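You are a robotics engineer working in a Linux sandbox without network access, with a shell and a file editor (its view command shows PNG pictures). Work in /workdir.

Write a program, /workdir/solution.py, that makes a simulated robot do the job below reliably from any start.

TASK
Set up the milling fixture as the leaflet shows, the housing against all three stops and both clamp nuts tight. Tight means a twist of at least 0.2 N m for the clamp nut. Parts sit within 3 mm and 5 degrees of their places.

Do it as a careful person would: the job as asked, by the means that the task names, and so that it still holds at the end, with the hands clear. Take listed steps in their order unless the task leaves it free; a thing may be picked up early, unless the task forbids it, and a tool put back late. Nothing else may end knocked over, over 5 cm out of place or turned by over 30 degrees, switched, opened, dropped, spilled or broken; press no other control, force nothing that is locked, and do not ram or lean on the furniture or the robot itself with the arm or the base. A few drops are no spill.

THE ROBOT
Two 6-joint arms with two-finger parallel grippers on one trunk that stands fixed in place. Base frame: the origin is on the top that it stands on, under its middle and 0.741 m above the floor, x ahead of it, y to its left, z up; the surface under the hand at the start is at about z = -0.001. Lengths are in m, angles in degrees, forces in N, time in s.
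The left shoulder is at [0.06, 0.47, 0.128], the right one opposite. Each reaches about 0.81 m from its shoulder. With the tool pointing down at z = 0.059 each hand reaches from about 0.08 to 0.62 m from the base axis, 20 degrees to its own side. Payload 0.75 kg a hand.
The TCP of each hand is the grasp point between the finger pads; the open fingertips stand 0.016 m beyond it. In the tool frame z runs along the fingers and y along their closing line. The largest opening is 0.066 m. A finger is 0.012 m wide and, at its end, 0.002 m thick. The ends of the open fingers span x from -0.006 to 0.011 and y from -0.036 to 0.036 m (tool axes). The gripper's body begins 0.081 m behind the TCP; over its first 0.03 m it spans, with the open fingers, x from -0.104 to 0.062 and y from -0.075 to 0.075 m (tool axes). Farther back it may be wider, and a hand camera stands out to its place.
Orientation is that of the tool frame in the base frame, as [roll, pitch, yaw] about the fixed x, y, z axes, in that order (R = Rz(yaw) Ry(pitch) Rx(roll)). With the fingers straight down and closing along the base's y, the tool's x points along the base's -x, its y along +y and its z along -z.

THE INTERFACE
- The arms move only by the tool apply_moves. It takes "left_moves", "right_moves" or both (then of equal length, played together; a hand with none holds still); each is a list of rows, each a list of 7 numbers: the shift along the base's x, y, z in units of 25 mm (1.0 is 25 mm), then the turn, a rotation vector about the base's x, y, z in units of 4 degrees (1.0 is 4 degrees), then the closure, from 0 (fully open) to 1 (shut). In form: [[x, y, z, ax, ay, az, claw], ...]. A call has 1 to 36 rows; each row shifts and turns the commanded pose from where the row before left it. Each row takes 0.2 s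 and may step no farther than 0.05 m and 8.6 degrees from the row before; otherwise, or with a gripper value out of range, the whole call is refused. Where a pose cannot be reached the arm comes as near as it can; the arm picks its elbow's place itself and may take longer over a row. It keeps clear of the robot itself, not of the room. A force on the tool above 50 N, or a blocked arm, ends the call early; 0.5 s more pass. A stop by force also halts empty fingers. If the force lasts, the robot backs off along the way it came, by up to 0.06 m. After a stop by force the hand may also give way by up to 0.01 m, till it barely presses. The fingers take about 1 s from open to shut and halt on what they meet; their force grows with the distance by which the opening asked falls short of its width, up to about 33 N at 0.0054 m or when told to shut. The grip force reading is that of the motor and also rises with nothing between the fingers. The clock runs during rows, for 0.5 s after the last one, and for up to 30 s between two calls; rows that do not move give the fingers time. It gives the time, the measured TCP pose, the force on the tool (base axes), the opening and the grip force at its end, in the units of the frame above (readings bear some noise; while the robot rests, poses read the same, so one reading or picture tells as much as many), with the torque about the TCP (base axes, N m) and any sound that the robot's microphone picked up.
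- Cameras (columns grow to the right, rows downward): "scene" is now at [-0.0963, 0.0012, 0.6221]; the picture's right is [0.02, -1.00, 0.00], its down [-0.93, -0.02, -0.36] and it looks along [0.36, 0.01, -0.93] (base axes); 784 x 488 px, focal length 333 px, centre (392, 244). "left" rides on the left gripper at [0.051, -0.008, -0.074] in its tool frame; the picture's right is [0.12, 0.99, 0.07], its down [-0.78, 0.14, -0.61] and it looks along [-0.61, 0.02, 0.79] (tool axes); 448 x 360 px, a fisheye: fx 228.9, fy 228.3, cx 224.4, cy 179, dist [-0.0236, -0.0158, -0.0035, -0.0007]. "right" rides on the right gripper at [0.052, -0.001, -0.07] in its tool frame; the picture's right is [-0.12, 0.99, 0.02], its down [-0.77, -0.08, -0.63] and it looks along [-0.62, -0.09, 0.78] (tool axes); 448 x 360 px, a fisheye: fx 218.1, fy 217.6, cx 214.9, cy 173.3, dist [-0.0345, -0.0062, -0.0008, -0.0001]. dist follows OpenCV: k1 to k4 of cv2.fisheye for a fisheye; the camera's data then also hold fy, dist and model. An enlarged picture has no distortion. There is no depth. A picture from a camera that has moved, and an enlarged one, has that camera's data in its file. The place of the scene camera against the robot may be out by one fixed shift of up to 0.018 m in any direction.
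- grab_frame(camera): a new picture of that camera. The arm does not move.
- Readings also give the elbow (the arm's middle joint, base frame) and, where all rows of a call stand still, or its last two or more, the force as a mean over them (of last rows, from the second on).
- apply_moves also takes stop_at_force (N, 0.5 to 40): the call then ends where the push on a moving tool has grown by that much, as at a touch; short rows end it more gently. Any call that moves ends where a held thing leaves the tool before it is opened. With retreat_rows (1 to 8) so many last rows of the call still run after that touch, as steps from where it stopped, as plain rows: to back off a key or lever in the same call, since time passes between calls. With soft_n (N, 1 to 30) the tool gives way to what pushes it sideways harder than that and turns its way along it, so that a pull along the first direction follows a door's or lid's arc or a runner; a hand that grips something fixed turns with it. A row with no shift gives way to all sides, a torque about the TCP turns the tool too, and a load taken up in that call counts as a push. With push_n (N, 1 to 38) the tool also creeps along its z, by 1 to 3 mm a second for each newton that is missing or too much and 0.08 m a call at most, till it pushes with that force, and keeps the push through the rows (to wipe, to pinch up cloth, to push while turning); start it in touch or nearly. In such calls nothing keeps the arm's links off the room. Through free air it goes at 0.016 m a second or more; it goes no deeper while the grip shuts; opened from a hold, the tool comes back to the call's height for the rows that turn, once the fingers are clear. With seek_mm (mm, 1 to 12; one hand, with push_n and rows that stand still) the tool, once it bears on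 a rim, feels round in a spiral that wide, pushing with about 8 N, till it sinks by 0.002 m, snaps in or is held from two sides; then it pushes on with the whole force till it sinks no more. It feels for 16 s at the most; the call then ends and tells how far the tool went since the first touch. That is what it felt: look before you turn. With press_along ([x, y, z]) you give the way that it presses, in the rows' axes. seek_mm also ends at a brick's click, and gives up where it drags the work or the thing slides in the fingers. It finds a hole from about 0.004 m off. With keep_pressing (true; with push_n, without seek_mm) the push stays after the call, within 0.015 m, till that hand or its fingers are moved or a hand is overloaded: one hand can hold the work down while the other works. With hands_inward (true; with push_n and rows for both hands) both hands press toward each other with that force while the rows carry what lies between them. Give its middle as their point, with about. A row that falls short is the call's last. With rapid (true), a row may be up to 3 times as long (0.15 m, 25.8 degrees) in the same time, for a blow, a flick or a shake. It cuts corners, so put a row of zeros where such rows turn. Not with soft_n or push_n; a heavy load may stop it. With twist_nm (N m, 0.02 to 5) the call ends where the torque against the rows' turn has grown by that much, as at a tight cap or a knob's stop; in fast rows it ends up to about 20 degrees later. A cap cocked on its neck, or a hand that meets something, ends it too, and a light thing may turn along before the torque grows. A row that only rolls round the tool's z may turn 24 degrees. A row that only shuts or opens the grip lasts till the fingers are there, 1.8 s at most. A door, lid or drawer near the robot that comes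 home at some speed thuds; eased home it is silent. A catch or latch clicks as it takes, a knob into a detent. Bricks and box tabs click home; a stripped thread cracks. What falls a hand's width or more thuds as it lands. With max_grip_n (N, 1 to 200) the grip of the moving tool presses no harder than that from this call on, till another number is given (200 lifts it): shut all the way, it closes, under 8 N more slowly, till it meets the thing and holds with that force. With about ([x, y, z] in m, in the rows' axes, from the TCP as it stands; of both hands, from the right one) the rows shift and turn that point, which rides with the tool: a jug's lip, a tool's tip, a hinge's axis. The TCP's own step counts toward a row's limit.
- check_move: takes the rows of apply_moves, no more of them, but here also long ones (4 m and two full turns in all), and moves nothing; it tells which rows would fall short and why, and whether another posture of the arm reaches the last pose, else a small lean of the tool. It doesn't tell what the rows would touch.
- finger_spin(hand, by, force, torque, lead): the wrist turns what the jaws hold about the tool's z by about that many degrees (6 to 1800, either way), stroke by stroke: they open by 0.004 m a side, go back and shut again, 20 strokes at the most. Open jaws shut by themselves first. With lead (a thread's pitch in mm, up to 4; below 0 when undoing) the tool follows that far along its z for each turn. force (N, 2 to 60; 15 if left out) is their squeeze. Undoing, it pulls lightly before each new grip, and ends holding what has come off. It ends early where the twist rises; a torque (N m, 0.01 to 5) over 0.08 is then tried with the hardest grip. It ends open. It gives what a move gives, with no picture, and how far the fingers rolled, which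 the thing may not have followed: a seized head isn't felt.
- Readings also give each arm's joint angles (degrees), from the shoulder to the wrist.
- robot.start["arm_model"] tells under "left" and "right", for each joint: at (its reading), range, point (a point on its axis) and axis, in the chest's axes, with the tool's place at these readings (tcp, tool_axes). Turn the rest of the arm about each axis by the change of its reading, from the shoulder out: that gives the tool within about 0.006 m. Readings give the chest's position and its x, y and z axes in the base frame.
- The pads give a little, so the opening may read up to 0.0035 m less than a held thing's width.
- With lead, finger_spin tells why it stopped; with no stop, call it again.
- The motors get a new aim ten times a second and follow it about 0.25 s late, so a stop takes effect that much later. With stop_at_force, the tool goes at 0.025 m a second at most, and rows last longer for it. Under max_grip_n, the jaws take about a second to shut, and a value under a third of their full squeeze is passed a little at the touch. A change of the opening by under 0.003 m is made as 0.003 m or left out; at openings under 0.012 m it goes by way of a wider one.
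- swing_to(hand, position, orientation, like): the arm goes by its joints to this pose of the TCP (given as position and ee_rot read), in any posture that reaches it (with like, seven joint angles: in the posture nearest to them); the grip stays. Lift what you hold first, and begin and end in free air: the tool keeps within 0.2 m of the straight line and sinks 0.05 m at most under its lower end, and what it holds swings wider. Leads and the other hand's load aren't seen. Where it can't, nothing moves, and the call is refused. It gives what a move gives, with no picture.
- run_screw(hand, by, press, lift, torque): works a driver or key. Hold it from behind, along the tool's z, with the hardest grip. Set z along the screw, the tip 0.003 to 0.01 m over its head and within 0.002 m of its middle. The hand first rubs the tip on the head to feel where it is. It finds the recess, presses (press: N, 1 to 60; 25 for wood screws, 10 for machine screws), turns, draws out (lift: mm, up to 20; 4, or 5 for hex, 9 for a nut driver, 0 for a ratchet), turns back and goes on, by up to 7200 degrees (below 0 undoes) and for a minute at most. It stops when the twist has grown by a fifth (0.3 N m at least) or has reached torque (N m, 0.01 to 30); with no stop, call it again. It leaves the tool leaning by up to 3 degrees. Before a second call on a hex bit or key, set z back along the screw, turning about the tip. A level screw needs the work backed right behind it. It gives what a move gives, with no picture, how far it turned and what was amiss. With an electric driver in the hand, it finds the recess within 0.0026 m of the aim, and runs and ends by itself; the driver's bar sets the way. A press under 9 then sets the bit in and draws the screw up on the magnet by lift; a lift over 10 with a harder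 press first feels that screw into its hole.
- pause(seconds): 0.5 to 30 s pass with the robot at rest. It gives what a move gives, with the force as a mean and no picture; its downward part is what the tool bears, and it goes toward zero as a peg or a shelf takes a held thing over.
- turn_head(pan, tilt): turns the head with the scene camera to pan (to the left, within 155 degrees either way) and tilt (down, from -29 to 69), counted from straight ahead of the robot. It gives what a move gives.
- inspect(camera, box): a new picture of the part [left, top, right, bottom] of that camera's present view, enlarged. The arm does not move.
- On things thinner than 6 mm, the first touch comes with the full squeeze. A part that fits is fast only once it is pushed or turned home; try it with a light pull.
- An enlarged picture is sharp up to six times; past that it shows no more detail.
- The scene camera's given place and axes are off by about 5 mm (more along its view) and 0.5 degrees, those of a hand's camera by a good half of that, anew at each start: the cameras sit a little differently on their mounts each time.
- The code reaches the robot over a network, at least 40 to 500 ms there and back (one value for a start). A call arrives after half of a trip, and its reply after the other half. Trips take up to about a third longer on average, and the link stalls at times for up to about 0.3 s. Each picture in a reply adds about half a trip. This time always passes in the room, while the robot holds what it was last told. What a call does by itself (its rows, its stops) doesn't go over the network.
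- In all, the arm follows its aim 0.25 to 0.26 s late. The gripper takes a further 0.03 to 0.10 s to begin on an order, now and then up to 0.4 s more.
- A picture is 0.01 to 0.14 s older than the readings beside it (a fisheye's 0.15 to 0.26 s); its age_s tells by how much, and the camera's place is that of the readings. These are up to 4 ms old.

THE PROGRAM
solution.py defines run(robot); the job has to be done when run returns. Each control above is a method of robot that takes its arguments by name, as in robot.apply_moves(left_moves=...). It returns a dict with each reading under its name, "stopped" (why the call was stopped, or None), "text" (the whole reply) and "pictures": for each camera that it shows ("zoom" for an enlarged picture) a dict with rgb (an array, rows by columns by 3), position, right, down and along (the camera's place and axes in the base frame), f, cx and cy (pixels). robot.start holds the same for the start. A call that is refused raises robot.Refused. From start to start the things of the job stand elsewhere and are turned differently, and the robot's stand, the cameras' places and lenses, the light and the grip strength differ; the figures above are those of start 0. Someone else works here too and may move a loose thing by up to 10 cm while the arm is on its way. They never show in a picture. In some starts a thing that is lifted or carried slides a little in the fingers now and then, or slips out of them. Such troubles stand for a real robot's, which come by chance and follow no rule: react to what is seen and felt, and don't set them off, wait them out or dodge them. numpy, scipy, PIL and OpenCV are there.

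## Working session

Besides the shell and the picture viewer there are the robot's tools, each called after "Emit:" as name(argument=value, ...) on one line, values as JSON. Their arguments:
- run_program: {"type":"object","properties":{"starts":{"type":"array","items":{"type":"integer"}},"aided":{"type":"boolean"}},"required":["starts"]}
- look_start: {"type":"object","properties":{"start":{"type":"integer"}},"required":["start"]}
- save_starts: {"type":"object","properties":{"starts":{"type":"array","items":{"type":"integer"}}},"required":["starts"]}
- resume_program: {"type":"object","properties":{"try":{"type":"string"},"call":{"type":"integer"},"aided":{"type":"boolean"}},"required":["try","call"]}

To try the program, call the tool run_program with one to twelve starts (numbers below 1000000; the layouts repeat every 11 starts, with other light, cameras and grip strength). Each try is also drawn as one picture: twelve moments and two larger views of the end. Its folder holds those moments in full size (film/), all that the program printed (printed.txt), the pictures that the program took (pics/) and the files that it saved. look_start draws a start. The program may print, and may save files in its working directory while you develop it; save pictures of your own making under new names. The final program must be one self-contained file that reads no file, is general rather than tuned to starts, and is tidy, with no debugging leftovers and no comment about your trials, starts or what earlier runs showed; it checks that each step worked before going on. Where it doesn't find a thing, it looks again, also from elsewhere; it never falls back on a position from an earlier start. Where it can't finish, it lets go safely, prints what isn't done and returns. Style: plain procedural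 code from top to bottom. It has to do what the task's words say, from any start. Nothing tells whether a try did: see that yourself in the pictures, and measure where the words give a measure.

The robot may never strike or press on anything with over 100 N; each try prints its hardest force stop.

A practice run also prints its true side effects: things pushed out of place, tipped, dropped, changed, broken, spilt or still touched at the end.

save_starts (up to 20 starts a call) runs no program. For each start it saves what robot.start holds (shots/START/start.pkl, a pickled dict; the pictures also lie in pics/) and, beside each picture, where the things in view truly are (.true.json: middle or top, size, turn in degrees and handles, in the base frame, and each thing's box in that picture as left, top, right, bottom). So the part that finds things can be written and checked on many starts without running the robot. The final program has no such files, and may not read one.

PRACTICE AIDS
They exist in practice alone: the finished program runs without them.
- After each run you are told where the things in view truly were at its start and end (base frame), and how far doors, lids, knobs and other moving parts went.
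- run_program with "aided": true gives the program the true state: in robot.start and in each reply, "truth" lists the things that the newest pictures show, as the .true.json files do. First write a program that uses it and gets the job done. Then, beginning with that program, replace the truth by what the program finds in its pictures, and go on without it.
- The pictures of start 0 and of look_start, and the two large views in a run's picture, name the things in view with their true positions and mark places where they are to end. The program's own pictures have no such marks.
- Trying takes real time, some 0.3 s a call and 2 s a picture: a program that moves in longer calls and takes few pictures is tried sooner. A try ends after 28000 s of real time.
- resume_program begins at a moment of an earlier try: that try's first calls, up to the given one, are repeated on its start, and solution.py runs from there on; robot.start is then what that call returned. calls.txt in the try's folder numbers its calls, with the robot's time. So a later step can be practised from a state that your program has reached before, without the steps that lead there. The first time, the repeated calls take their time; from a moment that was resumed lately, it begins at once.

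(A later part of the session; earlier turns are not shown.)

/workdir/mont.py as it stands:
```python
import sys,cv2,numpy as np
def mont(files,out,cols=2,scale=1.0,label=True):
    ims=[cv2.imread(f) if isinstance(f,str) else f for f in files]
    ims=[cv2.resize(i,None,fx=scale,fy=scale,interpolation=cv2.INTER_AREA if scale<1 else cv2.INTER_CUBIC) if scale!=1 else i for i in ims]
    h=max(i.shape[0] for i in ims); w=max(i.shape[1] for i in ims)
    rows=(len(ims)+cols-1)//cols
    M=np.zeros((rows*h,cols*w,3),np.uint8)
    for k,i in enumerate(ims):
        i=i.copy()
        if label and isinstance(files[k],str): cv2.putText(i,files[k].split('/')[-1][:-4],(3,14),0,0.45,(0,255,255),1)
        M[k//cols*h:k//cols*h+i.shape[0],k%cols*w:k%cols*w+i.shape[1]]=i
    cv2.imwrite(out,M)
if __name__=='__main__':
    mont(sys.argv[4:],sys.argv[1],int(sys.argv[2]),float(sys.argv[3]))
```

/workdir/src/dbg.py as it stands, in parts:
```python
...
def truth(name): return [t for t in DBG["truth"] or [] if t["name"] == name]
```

Emit:
run_program(starts=[0,1,2,3,4,5,6,7,8,9,10])

```text
start 0: the program ran to its end; ended at 42 s after 43 calls; force stops 0; side effects: none; picture: runs/009_start0/film.png
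truly, at the start (base frame, m): fixture plate middle [0.202, 0.007, 0.04], turned -85.0 degrees; rest pad middle [0.136, 0.337, 0.018], turned 147.0 degrees; rest pad middle [0.221, 0.249, 0.018], turned -45.0 degrees; rest pad middle [0.116, 0.243, 0.018], turned 106.0 degrees; stop pin middle [0.217, 0.344, 0.024], turned -6.0 degrees; stop pin middle [0.219, 0.297, 0.024], turned -167.0 degrees; stop pin middle [0.126, 0.29, 0.024], turned 90.0 degrees; heel post middle [0.309, -0.182, 0.032], turned 157.0 degrees; heel post middle [0.312, -0.23, 0.032], turned 26.0 degrees; setting block middle [0.316, -0.297, 0.025], turned 93.0 degrees; bearing housing middle [0.186, -0.215, 0.013], turned -73.0 degrees; strap clamp middle [0.059, -0.222, 0.005], turned -77.0 degrees; strap clamp middle [0.192, -0.346, 0.005], turned -121.0 degrees; clamp nut middle [0.035, 0.28, 0.006], turned -123.0 degrees; clamp nut middle [0.039, 0.124, 0.006], turned -87.0 degrees; leaflet middle [0.437, 0.117, 0.135], turned -96.0 degrees
truly, at the end (base frame, m): fixture plate middle [0.202, 0.007, 0.04], turned -85.0 degrees; rest pad middle [0.136, 0.337, 0.018], turned 147.0 degrees; rest pad middle [0.221, 0.249, 0.018], turned -45.0 degrees; rest pad middle [0.116, 0.243, 0.018], turned 106.0 degrees; stop pin middle [0.217, 0.344, 0.024], turned -6.0 degrees; stop pin middle [0.219, 0.297, 0.024], turned -167.0 degrees; stop pin middle [0.126, 0.29, 0.024], turned 90.0 degrees; heel post middle [0.309, -0.182, 0.032], turned 157.0 degrees; heel post middle [0.312, -0.23, 0.032], turned 26.0 degrees; setting block middle [0.316, -0.297, 0.025], turned 93.0 degrees; bearing housing middle [0.186, -0.215, 0.013], turned -73.0 degrees; strap clamp middle [0.059, -0.222, 0.005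], turned -77.0 degrees; strap clamp middle [0.192, -0.346, 0.005], turned -121.0 degrees; clamp nut middle [0.035, 0.28, 0.006], turned -123.0 degrees; clamp nut middle [0.039, 0.124, 0.006], turned -87.0 degrees; stop block middle [0.219, 0.297, 0.009], turned -88.0 degrees

start 1: the program ran to its end; ended at 31 s after 43 calls; force stops 0; side effects: none; picture: runs/009_start1/film.png
truly, at the start (base frame, m): fixture plate middle [0.181, 0.053, 0.036], turned -82.0 degrees; rest pad middle [0.174, 0.353, 0.013], turned -122.0 degrees; rest pad middle [0.154, 0.306, 0.013], turned -112.0 degrees; rest pad middle [0.135, 0.258, 0.013], turned 99.0 degrees; stop pin middle [0.288, 0.307, 0.02], turned 177.0 degrees; stop pin middle [0.294, 0.256, 0.02], turned 154.0 degrees; stop pin middle [0.301, 0.205, 0.02], turned 82.0 degrees; heel post middle [0.371, -0.126, 0.028], turned -73.0 degrees; heel post middle [0.369, -0.177, 0.028], turned 25.0 degrees; setting block middle [0.365, -0.249, 0.021], turned 87.0 degrees; bearing housing middle [0.191, -0.263, 0.008], turned -88.0 degrees; strap clamp middle [0.019, -0.117, -0.001], turned -97.0 degrees; strap clamp middle [0.102, -0.295, -0.001], turned -106.0 degrees; clamp nut middle [0.008, 0.314, 0.0], turned -56.0 degrees; clamp nut middle [0.01, 0.173, 0.0], turned -104.0 degrees; heel block middle [0.368, -0.198, 0.003], turned -93.0 degrees
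truly, at the end (base frame, m): fixture plate middle [0.181, 0.053, 0.036], turned -82.0 degrees; rest pad middle [0.174, 0.353, 0.013], turned -122.0 degrees; rest pad middle [0.154, 0.306, 0.013], turned -112.0 degrees; rest pad middle [0.135, 0.258, 0.013], turned 99.0 degrees; stop pin middle [0.288, 0.307, 0.02], turned 177.0 degrees; stop pin middle [0.294, 0.256, 0.02], turned 154.0 degrees; stop pin middle [0.301, 0.205, 0.02], turned 82.0 degrees; heel post middle [0.371, -0.126, 0.028], turned -73.0 degrees; heel post middle [0.369, -0.177, 0.028], turned 25.0 degrees; setting block middle [0.365, -0.249, 0.021], turned 87.0 degrees; bearing housing middle [0.191, -0.263, 0.008], turned -88.0 degrees; strap clamp middle [0.019, -0.117, -0.001], turned -97.0 degrees; strap clamp middle [0.102, -0.295, -0.001], turned -106.0 degrees; clamp nut middle [0.008, 0.314, 0.0], turned -56.0 degrees; clamp nut middle [0.01, 0.173, 0.0], turned -104.0 degrees; stop block middle [0.294, 0.256, 0.003], turned -83.0 degrees

start 2: the program ran to its end; ended at 41 s after 43 calls; force stops 0; side effects: none; picture: runs/009_start2/film.png
truly, at the start (base frame, m): fixture plate middle [0.157, 0.0, 0.037], turned -86.0 degrees; rest pad middle [0.2, 0.308, 0.015], turned 26.0 degrees; rest pad middle [0.118, 0.244, 0.015], turned 97.0 degrees; rest pad middle [0.188, 0.262, 0.015], turned -38.0 degrees; stop pin middle [0.114, 0.291, 0.022], turned 68.0 degrees; stop pin middle [0.286, -0.274, 0.022], turned -166.0 degrees; stop pin middle [0.123, 0.197, 0.022], turned -128.0 degrees; heel post middle [0.276, -0.228, 0.029], turned -144.0 degrees; heel post middle [0.213, 0.353, 0.029], turned -76.0 degrees; setting block middle [0.3, -0.339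, 0.022], turned 102.0 degrees; bearing housing middle [0.16, -0.278, 0.011], turned -115.0 degrees; strap clamp middle [-0.038, -0.199, 0.002], turned -65.0 degrees; strap clamp middle [0.103, -0.237, 0.002], turned -114.0 degrees; clamp nut middle [0.012, 0.267, 0.004], turned -50.0 degrees; clamp nut middle [0.037, 0.147, 0.004], turned -64.0 degrees; leaflet middle [0.391, 0.052, 0.14], turned -91.0 degrees
truly, at the end (base frame, m): fixture plate middle [0.157, 0.0, 0.037], turned -86.0 degrees; rest pad middle [0.2, 0.308, 0.015], turned 26.0 degrees; rest pad middle [0.118, 0.244, 0.015], turned 97.0 degrees; rest pad middle [0.188, 0.262, 0.015], turned -38.0 degrees; stop pin middle [0.114, 0.291, 0.022], turned 68.0 degrees; stop pin middle [0.286, -0.274, 0.022], turned -166.0 degrees; stop pin middle [0.123, 0.197, 0.022], turned -128.0 degrees; heel post middle [0.276, -0.228, 0.029], turned -144.0 degrees; heel post middle [0.213, 0.353, 0.029], turned -76.0 degrees; setting block middle [0.3, -0.339, 0.022], turned 102.0 degrees; bearing housing middle [0.16, -0.278, 0.011], turned -115.0 degrees; strap clamp middle [0.103, -0.237, 0.002], turned -114.0 degrees; clamp nut middle [0.037, 0.147, 0.004], turned -64.0 degrees; heel block middle [0.29, -0.293, 0.006], turned -78.0 degrees; stop block middle [0.2, 0.308, 0.006], turned -105.0 degrees; pad block middle [0.118, 0.244, 0.006], turned -84.0 degrees

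start 3: the program ran to its end; ended at 39 s after 43 calls; force stops 0; side effects: none; picture: runs/009_start3/film.png
truly, at the start (base frame, m): fixture plate middle [0.171, -0.028, 0.037], turned -76.0 degrees; rest pad middle [0.182, 0.291, 0.015], turned -152.0 degrees; rest pad middle [0.062, 0.252, 0.015], turned -169.0 degrees; rest pad middle [0.182, 0.242, 0.015], turned -164.0 degrees; stop pin middle [0.072, 0.3, 0.022], turned -143.0 degrees; stop pin middle [0.053, 0.205, 0.022], turned 31.0 degrees; stop pin middle [0.182, 0.194, 0.022], turned 113.0 degrees; heel post middle [0.339, -0.187, 0.029], turned 170.0 degrees; heel post middle [0.348, -0.235, 0.029], turned -97.0 degrees; setting block middle [0.361, -0.302, 0.023], turned 101.0 degrees; bearing housing middle [0.218, -0.258, 0.01], turned -84.0 degrees; strap clamp middle [0.016, -0.238, 0.002], turned -87.0 degrees; strap clamp middle [0.214, -0.432, 0.002], turned -87.0 degrees; clamp nut middle [0.081, 0.139, 0.003], turned -111.0 degrees; clamp nut middle [-0.045, 0.083, 0.003], turned -42.0 degrees; leaflet middle [0.394, 0.109, 0.124], turned -77.0 degrees
truly, at the end (base frame, m): fixture plate middle [0.171, -0.028, 0.037], turned -76.0 degrees; rest pad middle [0.182, 0.291, 0.015], turned -152.0 degrees; rest pad middle [0.062, 0.252, 0.015], turned -169.0 degrees; rest pad middle [0.182, 0.242, 0.015], turned -164.0 degrees; stop pin middle [0.072, 0.3, 0.022], turned -143.0 degrees; stop pin middle [0.053, 0.205, 0.022], turned 31.0 degrees; stop pin middle [0.182, 0.194, 0.022], turned 113.0 degrees; heel post middle [0.339, -0.187, 0.029], turned 170.0 degrees; heel post middle [0.348, -0.235, 0.029], turned -97.0 degrees; setting block middle [0.361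, -0.302, 0.023], turned 101.0 degrees; bearing housing middle [0.218, -0.258, 0.01], turned -84.0 degrees; strap clamp middle [0.016, -0.238, 0.002], turned -87.0 degrees; strap clamp middle [0.214, -0.432, 0.002], turned -87.0 degrees; clamp nut middle [0.081, 0.139, 0.003], turned -111.0 degrees; heel block middle [0.352, -0.254, 0.005], turned -79.0 degrees; stop block middle [0.182, 0.242, 0.005], turned -90.0 degrees

start 4: the program ran to its end; ended at 29 s after 43 calls; force stops 0; side effects: none; picture: runs/009_start4/film.png
truly, at the start (base frame, m): fixture plate middle [0.201, 0.024, 0.039], turned -89.0 degrees; rest pad middle [0.166, 0.323, 0.017], turned 16.0 degrees; rest pad middle [0.169, 0.277, 0.017], turned -39.0 degrees; rest pad middle [0.172, 0.23, 0.017], turned 39.0 degrees; stop pin middle [0.306, -0.14, 0.024], turned -2.0 degrees; stop pin middle [0.306, -0.186, 0.024], turned -20.0 degrees; stop pin middle [0.302, 0.335, 0.024], turned 51.0 degrees; heel post middle [0.301, 0.242, 0.031], turned 88.0 degrees; heel post middle [0.302, 0.288, 0.031], turned 37.0 degrees; setting block middle [0.307, -0.252, 0.025], turned 90.0 degrees; bearing housing middle [0.186, -0.242, 0.013], turned -59.0 degrees; strap clamp middle [0.009, -0.196, 0.005], turned -84.0 degrees; strap clamp middle [0.085, -0.224, 0.005], turned -98.0 degrees; clamp nut middle [0.033, 0.267, 0.006], turned -80.0 degrees; clamp nut middle [0.027, 0.173, 0.006], turned -53.0 degrees; leaflet middle [0.493, 0.078, 0.133], turned -96.0 degrees
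truly, at the end (base frame, m): fixture plate middle [0.201, 0.024, 0.039], turned -89.0 degrees; rest pad middle [0.166, 0.323, 0.017], turned 16.0 degrees; rest pad middle [0.169, 0.277, 0.017], turned -39.0 degrees; rest pad middle [0.172, 0.23, 0.017], turned 39.0 degrees; stop pin middle [0.306, -0.14, 0.024], turned -2.0 degrees; stop pin middle [0.306, -0.186, 0.024], turned -20.0 degrees; stop pin middle [0.302, 0.335, 0.024], turned 51.0 degrees; heel post middle [0.301, 0.242, 0.031], turned 88.0 degrees; heel post middle [0.302, 0.288, 0.031], turned 37.0 degrees; setting block middle [0.307, -0.252, 0.025], turned 90.0 degrees; bearing housing middle [0.186, -0.242, 0.013], turned -59.0 degrees; strap clamp middle [0.085, -0.224, 0.005], turned -98.0 degrees; clamp nut middle [0.033, 0.267, 0.006], turned -80.0 degrees; clamp nut middle [0.027, 0.173, 0.006], turned -53.0 degrees; stop block middle [0.302, 0.288, 0.008], turned -91.0 degrees; pad block middle [0.169, 0.277, 0.008], turned -86.0 degrees

start 5: the program ran to its end; ended at 36 s after 43 calls; force stops 0; side effects: none; picture: runs/009_start5/film.png
truly, at the start (base frame, m): fixture plate middle [0.208, -0.028, 0.038], turned -97.0 degrees; rest pad middle [0.153, 0.321, 0.015], turned -121.0 degrees; rest pad middle [0.142, 0.272, 0.015], turned -80.0 degrees; rest pad middle [0.262, 0.216, 0.015], turned 58.0 degrees; stop pin middle [0.277, -0.341, 0.022], turned -153.0 degrees; stop pin middle [0.13, 0.224, 0.022], turned 52.0 degrees; stop pin middle [0.281, 0.262, 0.022], turned 78.0 degrees; heel post middle [0.277, -0.291, 0.03], turned -85.0 degrees; heel post middle [0.3, 0.308, 0.03], turned -107.0 degrees; setting block middle [0.275, -0.411, 0.023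], turned 89.0 degrees; bearing housing middle [0.174, -0.275, 0.01], turned -81.0 degrees; strap clamp middle [0.033, -0.188, 0.001], turned -84.0 degrees; strap clamp middle [-0.006, -0.31, 0.001], turned -73.0 degrees; clamp nut middle [-0.009, 0.277, 0.003], turned -89.0 degrees; clamp nut middle [0.059, 0.222, 0.003], turned -87.0 degrees; leaflet middle [0.468, 0.059, 0.121], turned -91.0 degrees
truly, at the end (base frame, m): fixture plate middle [0.208, -0.028, 0.038], turned -97.0 degrees; rest pad middle [0.153, 0.321, 0.015], turned -121.0 degrees; rest pad middle [0.142, 0.272, 0.015], turned -80.0 degrees; rest pad middle [0.262, 0.216, 0.015], turned 58.0 degrees; stop pin middle [0.277, -0.341, 0.022], turned -153.0 degrees; stop pin middle [0.13, 0.224, 0.022], turned 52.0 degrees; stop pin middle [0.281, 0.262, 0.022], turned 78.0 degrees; heel post middle [0.277, -0.291, 0.03], turned -85.0 degrees; heel post middle [0.3, 0.308, 0.03], turned -107.0 degrees; setting block middle [0.275, -0.411, 0.023], turned 89.0 degrees; bearing housing middle [0.174, -0.275, 0.01], turned -81.0 degrees; strap clamp middle [0.033, -0.188, 0.001], turned -84.0 degrees; clamp nut middle [-0.009, 0.277, 0.003], turned -89.0 degrees; clamp nut middle [0.059, 0.222, 0.003], turned -87.0 degrees; heel block middle [0.276, -0.361, 0.005], turned -91.0 degrees; stop block middle [0.281, 0.262, 0.005], turned -112.0 degrees

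start 6: the program ran to its end; ended at 52 s after 43 calls; force stops 0; side effects: none; picture: runs/009_start6/film.png
truly, at the start (base frame, m): fixture plate middle [0.209, -0.04, 0.045], turned -84.0 degrees; rest pad middle [0.148, 0.27, 0.02], turned -76.0 degrees; rest pad middle [0.181, 0.228, 0.02], turned 142.0 degrees; rest pad middle [0.213, 0.186, 0.02], turned 120.0 degrees; stop pin middle [0.317, 0.28, 0.028], turned -25.0 degrees; stop pin middle [0.322, 0.227, 0.028], turned 53.0 degrees; stop pin middle [0.327, 0.174, 0.028], turned 173.0 degrees; heel post middle [0.381, -0.225, 0.036], turned 82.0 degrees; heel post middle [0.387, -0.278, 0.036], turned 54.0 degrees; setting block middle [0.395, -0.353, 0.029], turned 96.0 degrees; bearing housing middle [0.305, -0.32, 0.015], turned -78.0 degrees; strap clamp middle [0.189, -0.3, 0.006], turned -103.0 degrees; strap clamp middle [0.212, -0.42, 0.006], turned -29.0 degrees; clamp nut middle [0.036, 0.19, 0.007], turned -98.0 degrees; clamp nut middle [0.071, 0.116, 0.007], turned -106.0 degrees; stop block middle [0.322, 0.227, 0.01], turned -85.0 degrees
truly, at the end (base frame, m): fixture plate middle [0.209, -0.04, 0.045], turned -84.0 degrees; rest pad middle [0.148, 0.27, 0.02], turned -76.0 degrees; rest pad middle [0.181, 0.228, 0.02], turned 142.0 degrees; rest pad middle [0.213, 0.186, 0.02], turned 120.0 degrees; stop pin middle [0.317, 0.28, 0.028], turned -25.0 degrees; stop pin middle [0.322, 0.227, 0.028], turned 53.0 degrees; stop pin middle [0.327, 0.174, 0.028], turned 173.0 degrees; heel post middle [0.381, -0.225, 0.036], turned 82.0 degrees; heel post middle [0.387, -0.278, 0.036], turned 54.0 degrees; setting block middle [0.395, -0.353, 0.029], turned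 96.0 degrees; bearing housing middle [0.305, -0.32, 0.015], turned -78.0 degrees; strap clamp middle [0.189, -0.3, 0.006], turned -103.0 degrees; strap clamp middle [0.212, -0.42, 0.006], turned -29.0 degrees; clamp nut middle [0.036, 0.19, 0.007], turned -98.0 degrees; clamp nut middle [0.071, 0.116, 0.007], turned -106.0 degrees; heel block middle [0.389, -0.3, 0.01], turned -84.0 degrees

start 7: the program ran to its end; ended at 28 s after 43 calls; force stops 0; side effects: none; picture: runs/009_start7/film.png
truly, at the start (base frame, m): fixture plate middle [0.193, -0.095, 0.035], turned -90.0 degrees; rest pad middle [0.342, 0.198, 0.013], turned -14.0 degrees; rest pad middle [0.178, 0.245, 0.013], turned 45.0 degrees; rest pad middle [0.195, 0.2, 0.013], turned 0.0 degrees; stop pin middle [0.359, 0.153, 0.02], turned -19.0 degrees; stop pin middle [0.323, -0.364, 0.02], turned 107.0 degrees; stop pin middle [0.161, 0.29, 0.02], turned 120.0 degrees; heel post middle [0.325, 0.243, 0.028], turned -64.0 degrees; heel post middle [0.317, -0.411, 0.028], turned 65.0 degrees; setting block middle [0.308, -0.478, 0.021], turned 82.0 degrees; bearing housing middle [0.143, -0.316, 0.009], turned -63.0 degrees; strap clamp middle [-0.005, -0.21, 0.0], turned -63.0 degrees; strap clamp middle [0.185, -0.518, 0.0], turned -85.0 degrees; clamp nut middle [0.052, 0.187, 0.002], turned -54.0 degrees; clamp nut middle [0.116, 0.099, 0.002], turned -62.0 degrees; heel block middle [0.315, -0.431, 0.004], turned -98.0 degrees
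truly, at the end (base frame, m): fixture plate middle [0.193, -0.095, 0.035], turned -90.0 degrees; rest pad middle [0.342, 0.198, 0.013], turned -14.0 degrees; rest pad middle [0.178, 0.245, 0.013], turned 45.0 degrees; rest pad middle [0.195, 0.2, 0.013], turned 0.0 degrees; stop pin middle [0.359, 0.153, 0.02], turned -19.0 degrees; stop pin middle [0.323, -0.364, 0.02], turned 107.0 degrees; stop pin middle [0.161, 0.29, 0.02], turned 120.0 degrees; heel post middle [0.325, 0.243, 0.028], turned -64.0 degrees; heel post middle [0.317, -0.411, 0.028], turned 65.0 degrees; setting block middle [0.308, -0.478, 0.021], turned 82.0 degrees; bearing housing middle [0.143, -0.316, 0.009], turned -63.0 degrees; strap clamp middle [0.185, -0.518, 0.0], turned -85.0 degrees; clamp nut middle [0.052, 0.187, 0.002], turned -54.0 degrees; clamp nut middle [0.116, 0.099, 0.002], turned -62.0 degrees; heel block middle [0.315, -0.431, 0.004], turned -98.0 degrees; pad block middle [0.178, 0.245, 0.004], turned -69.0 degrees

start 8: the program ran to its end; ended at 32 s after 43 calls; force stops 0; side effects: none; picture: runs/009_start8/film.png
truly, at the start (base frame, m): fixture plate middle [0.199, 0.017, 0.036], turned -89.0 degrees; rest pad middle [0.169, 0.354, 0.011], turned -8.0 degrees; rest pad middle [0.171, 0.301, 0.011], turned -26.0 degrees; rest pad middle [0.173, 0.248, 0.011], turned -5.0 degrees; stop pin middle [0.297, 0.394, 0.019], turned -50.0 degrees; stop pin middle [0.284, 0.343, 0.019], turned -175.0 degrees; stop pin middle [0.271, 0.291, 0.019], turned -60.0 degrees; heel post middle [0.324, -0.201, 0.027], turned -71.0 degrees; heel post middle [0.324, -0.254, 0.027], turned -36.0 degrees; setting block middle [0.325, -0.328, 0.02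], turned 91.0 degrees; bearing housing middle [0.18, -0.214, 0.007], turned -121.0 degrees; strap clamp middle [0.018, -0.157, -0.003], turned -98.0 degrees; strap clamp middle [0.112, -0.313, -0.003], turned -119.0 degrees; clamp nut middle [0.018, 0.167, -0.001], turned -59.0 degrees; clamp nut middle [0.075, 0.173, -0.001], turned -82.0 degrees; leaflet middle [0.518, 0.058, 0.122], turned -86.0 degrees
truly, at the end (base frame, m): fixture plate middle [0.199, 0.017, 0.036], turned -89.0 degrees; rest pad middle [0.169, 0.354, 0.011], turned -8.0 degrees; rest pad middle [0.171, 0.301, 0.011], turned -26.0 degrees; rest pad middle [0.173, 0.248, 0.011], turned -5.0 degrees; stop pin middle [0.297, 0.394, 0.019], turned -50.0 degrees; stop pin middle [0.284, 0.343, 0.019], turned -175.0 degrees; stop pin middle [0.271, 0.291, 0.019], turned -60.0 degrees; heel post middle [0.324, -0.201, 0.027], turned -71.0 degrees; heel post middle [0.324, -0.254, 0.027], turned -36.0 degrees; setting block middle [0.325, -0.328, 0.02], turned 91.0 degrees; bearing housing middle [0.18, -0.214, 0.007], turned -121.0 degrees; strap clamp middle [0.018, -0.157, -0.003], turned -98.0 degrees; strap clamp middle [0.112, -0.313, -0.003], turned -119.0 degrees; clamp nut middle [0.075, 0.173, -0.001], turned -82.0 degrees; stop block middle [0.284, 0.343, 0.001], turned -104.0 degrees; heel block middle [0.324, -0.275, 0.001], turned -89.0 degrees

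start 9: the program ran to its end; ended at 30 s after 43 calls; force stops 0; side effects: none; picture: runs/009_start9/film.png
truly, at the start (base frame, m): fixture plate middle [0.145, -0.011, 0.034], turned -82.0 degrees; rest pad middle [0.306, -0.136, 0.013], turned -110.0 degrees; rest pad middle [0.066, 0.305, 0.013], turned -172.0 degrees; rest pad middle [0.219, 0.295, 0.013], turned -59.0 degrees; stop pin middle [0.078, 0.213, 0.019], turned 15.0 degrees; stop pin middle [0.194, 0.256, 0.019], turned -73.0 degrees; stop pin middle [0.072, 0.259, 0.019], turned 145.0 degrees; heel post middle [0.169, 0.217, 0.027], turned -9.0 degrees; heel post middle [0.31, -0.182, 0.027], turned 5.0 degrees; setting block middle [0.316, -0.247, 0.02], turned 95.0 degrees; bearing housing middle [0.199, -0.308, 0.008], turned -72.0 degrees; strap clamp middle [0.1, -0.275, 0.0], turned -60.0 degrees; strap clamp middle [0.0, -0.312, 0.0], turned -72.0 degrees; clamp nut middle [-0.074, 0.098, 0.002], turned -72.0 degrees; clamp nut middle [0.065, 0.137, 0.002], turned -125.0 degrees; leaflet middle [0.451, -0.016, 0.136], turned -85.0 degrees
truly, at the end (base frame, m):

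start 10: the program ran to its end; ended at 53 s after 43 calls; force stops 0; side effects: none; picture: runs/009_start10/film.png
truly, at the start (base frame, m): fixture plate middle [0.186, 0.007, 0.038], turned -84.0 degrees; rest pad middle [0.199, 0.319, 0.014], turned 22.0 degrees; rest pad middle [0.204, 0.266, 0.014], turned -56.0 degrees; rest pad middle [0.208, 0.213, 0.014], turned -10.0 degrees; stop pin middle [0.303, 0.255, 0.021], turned -115.0 degrees; stop pin middle [0.308, 0.202, 0.021], turned -76.0 degrees; stop pin middle [0.313, 0.149, 0.021], turned -87.0 degrees; heel post middle [0.35, -0.209, 0.03], turned -38.0 degrees; heel post middle [0.354, -0.262, 0.03], turned -29.0 degrees; setting block middle [0.36, -0.337, 0.022], turned 95.0 degrees; bearing housing middle [0.264, -0.282, 0.009], turned -100.0 degrees; strap clamp middle [0.02, -0.241, -0.001], turned -103.0 degrees; strap clamp middle [0.251, -0.404, -0.001], turned -89.0 degrees; clamp nut middle [0.07, 0.271, 0.001], turned -93.0 degrees; clamp nut middle [-0.041, 0.179, 0.001], turned -99.0 degrees; leaflet middle [0.505, -0.001, 0.117], turned -86.0 degrees
truly, at the end (base frame, m): fixture plate middle [0.186, 0.007, 0.038], turned -84.0 degrees; rest pad middle [0.199, 0.319, 0.014], turned 22.0 degrees; rest pad middle [0.204, 0.266, 0.014], turned -56.0 degrees; rest pad middle [0.208, 0.213, 0.014], turned -10.0 degrees; stop pin middle [0.303, 0.255, 0.021], turned -115.0 degrees; stop pin middle [0.308, 0.202, 0.021], turned -76.0 degrees; stop pin middle [0.313, 0.149, 0.021], turned -87.0 degrees; heel post middle [0.35, -0.209, 0.03], turned -38.0 degrees; heel post middle [0.354, -0.262, 0.03], turned -29.0 degrees; setting block middle [0.36, -0.337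, 0.022], turned 95.0 degrees; bearing housing middle [0.264, -0.282, 0.009], turned -100.0 degrees; strap clamp middle [0.02, -0.241, -0.001], turned -103.0 degrees; strap clamp middle [0.251, -0.404, -0.001], turned -89.0 degrees; clamp nut middle [0.07, 0.271, 0.001], turned -93.0 degrees; heel block middle [0.356, -0.284, 0.004], turned -85.0 degrees; pad block middle [0.204, 0.266, 0.004], turned -85.0 degrees
```

```bash
cd /workdir; cat runs/009_*/log.txt; python3 mont.py v/a.png 3 0.66 $(for i in 0 1 2 3 4 5 6 7 8 9 10; do ls runs/009_start$i/pics/*zoom.png | tail -1; done)
```

```text
[43 41s] real 28.71
[43 31s] real 22.06
[43 51s] real 30.63
[43 40s] real 29.45
[43 38s] real 29.78
[43 29s] real 23.87
[43 36s] real 29.73
[43 50s] real 33.37
[43 28s] real 23.29
[43 32s] real 25.91
[43 30s] real 25.75
```

View /workdir/v/a.png

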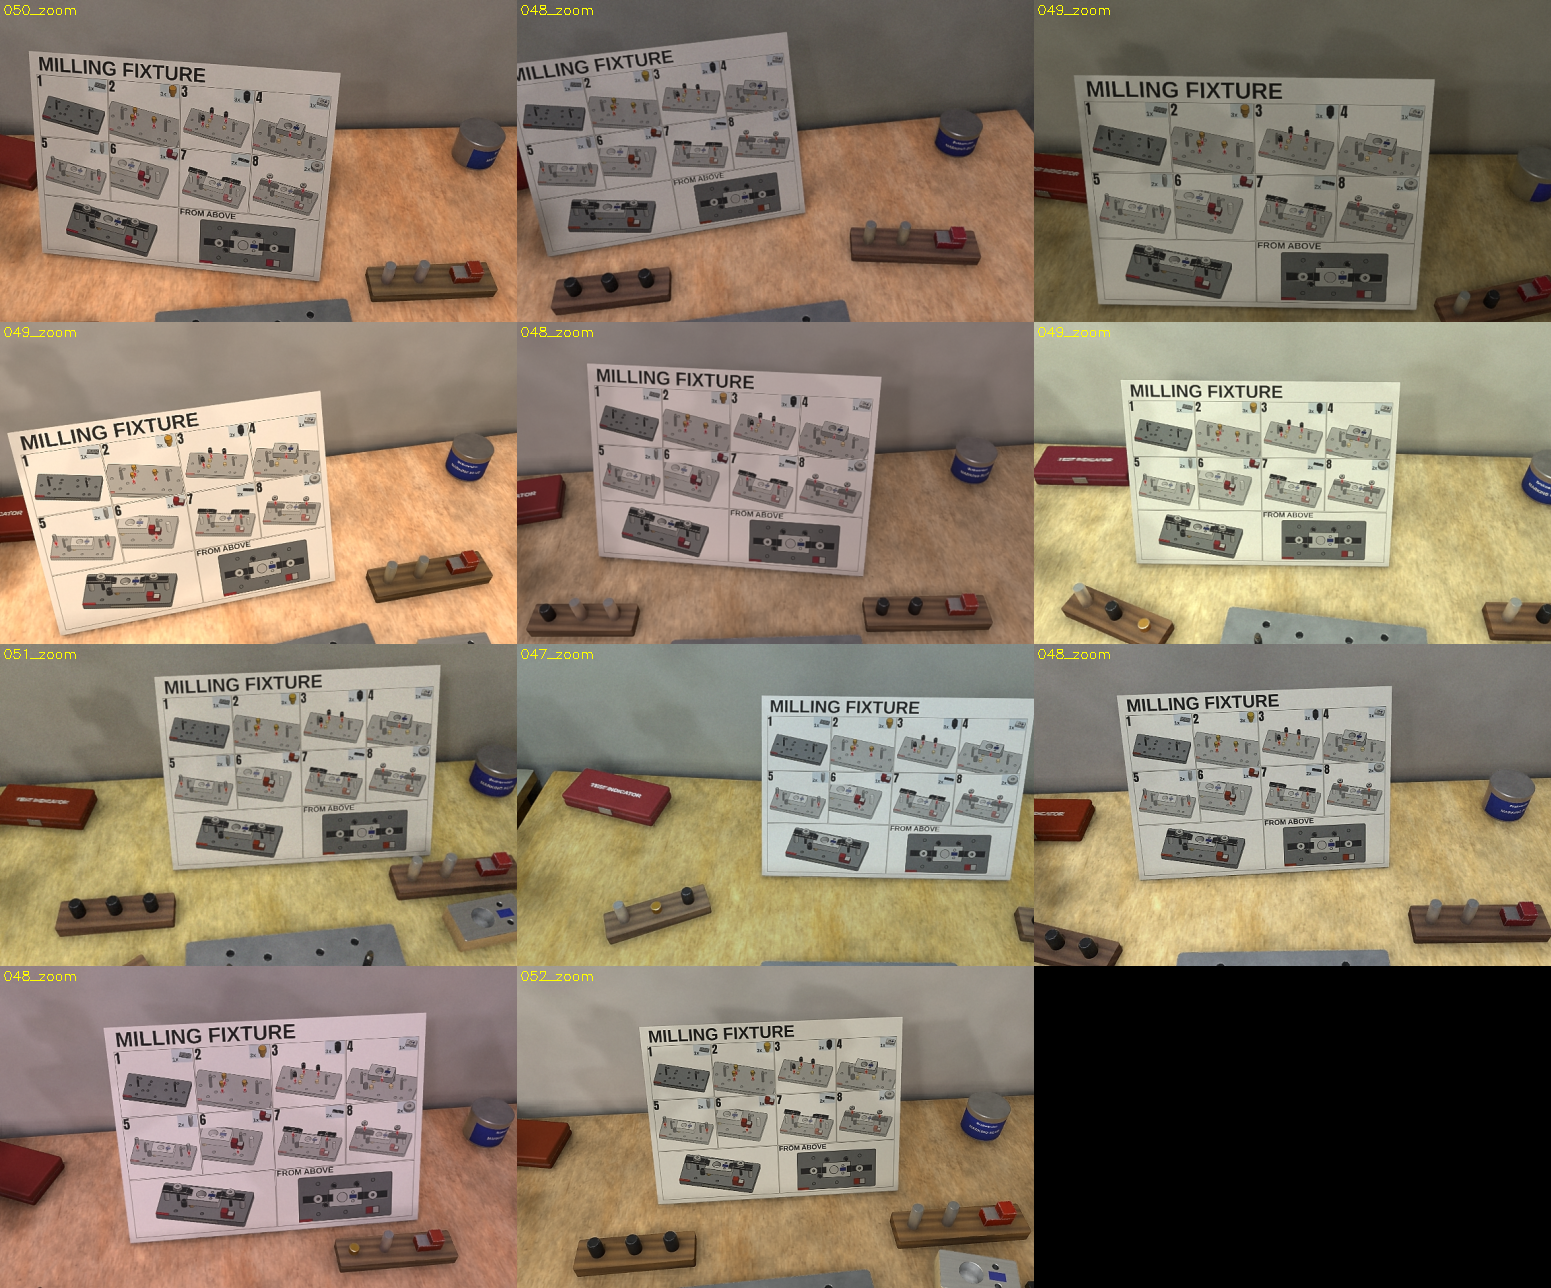

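```bash
cd /workdir
ls runs/009_start7/pics/*zoom.png runs/009_start7/views | tr '\n' ' '; cat runs/009_start7/calls.txt | head -8; python3 mont.py v/a.png 4 0.85 $(ls runs/009_start7/pics/*zoom.png | sed -n 9,16p) $(ls runs/009_start2/pics/*zoom.png | sed -n '9p;10p;13p;15p')
```

```text
runs/009_start7/pics/005_zoom.png runs/009_start7/pics/006_zoom.png runs/009_start7/pics/007_zoom.png runs/009_start7/pics/008_zoom.png runs/009_start7/pics/009_zoom.png runs/009_start7/pics/010_zoom.png runs/009_start7/pics/011_zoom.png runs/009_start7/pics/012_zoom.png runs/009_start7/pics/016_zoom.png runs/009_start7/pics/020_zoom.png runs/009_start7/pics/023_zoom.png runs/009_start7/pics/027_zoom.png runs/009_start7/pics/032_zoom.png runs/009_start7/pics/036_zoom.png runs/009_start7/pics/039_zoom.png runs/009_start7/pics/043_zoom.png runs/009_start7/pics/047_zoom.png  runs/009_start7/views: 005.pkl 006.pkl 007.pkl 008.pkl 009.pkl 010.pkl 011.pkl 012.pkl 016.pkl 019.pkl 022.pkl 025.pkl 030.pkl 033.pkl 036.pkl 039.pkl 043.pkl 1 1.6 s apply_moves
2 2.8 s apply_moves
3 3.9 s turn_head
4 4.0 s grab_frame
5 4.1 s inspect
6 4.2 s inspect
7 4.4 s inspect
8 4.5 s inspect
```

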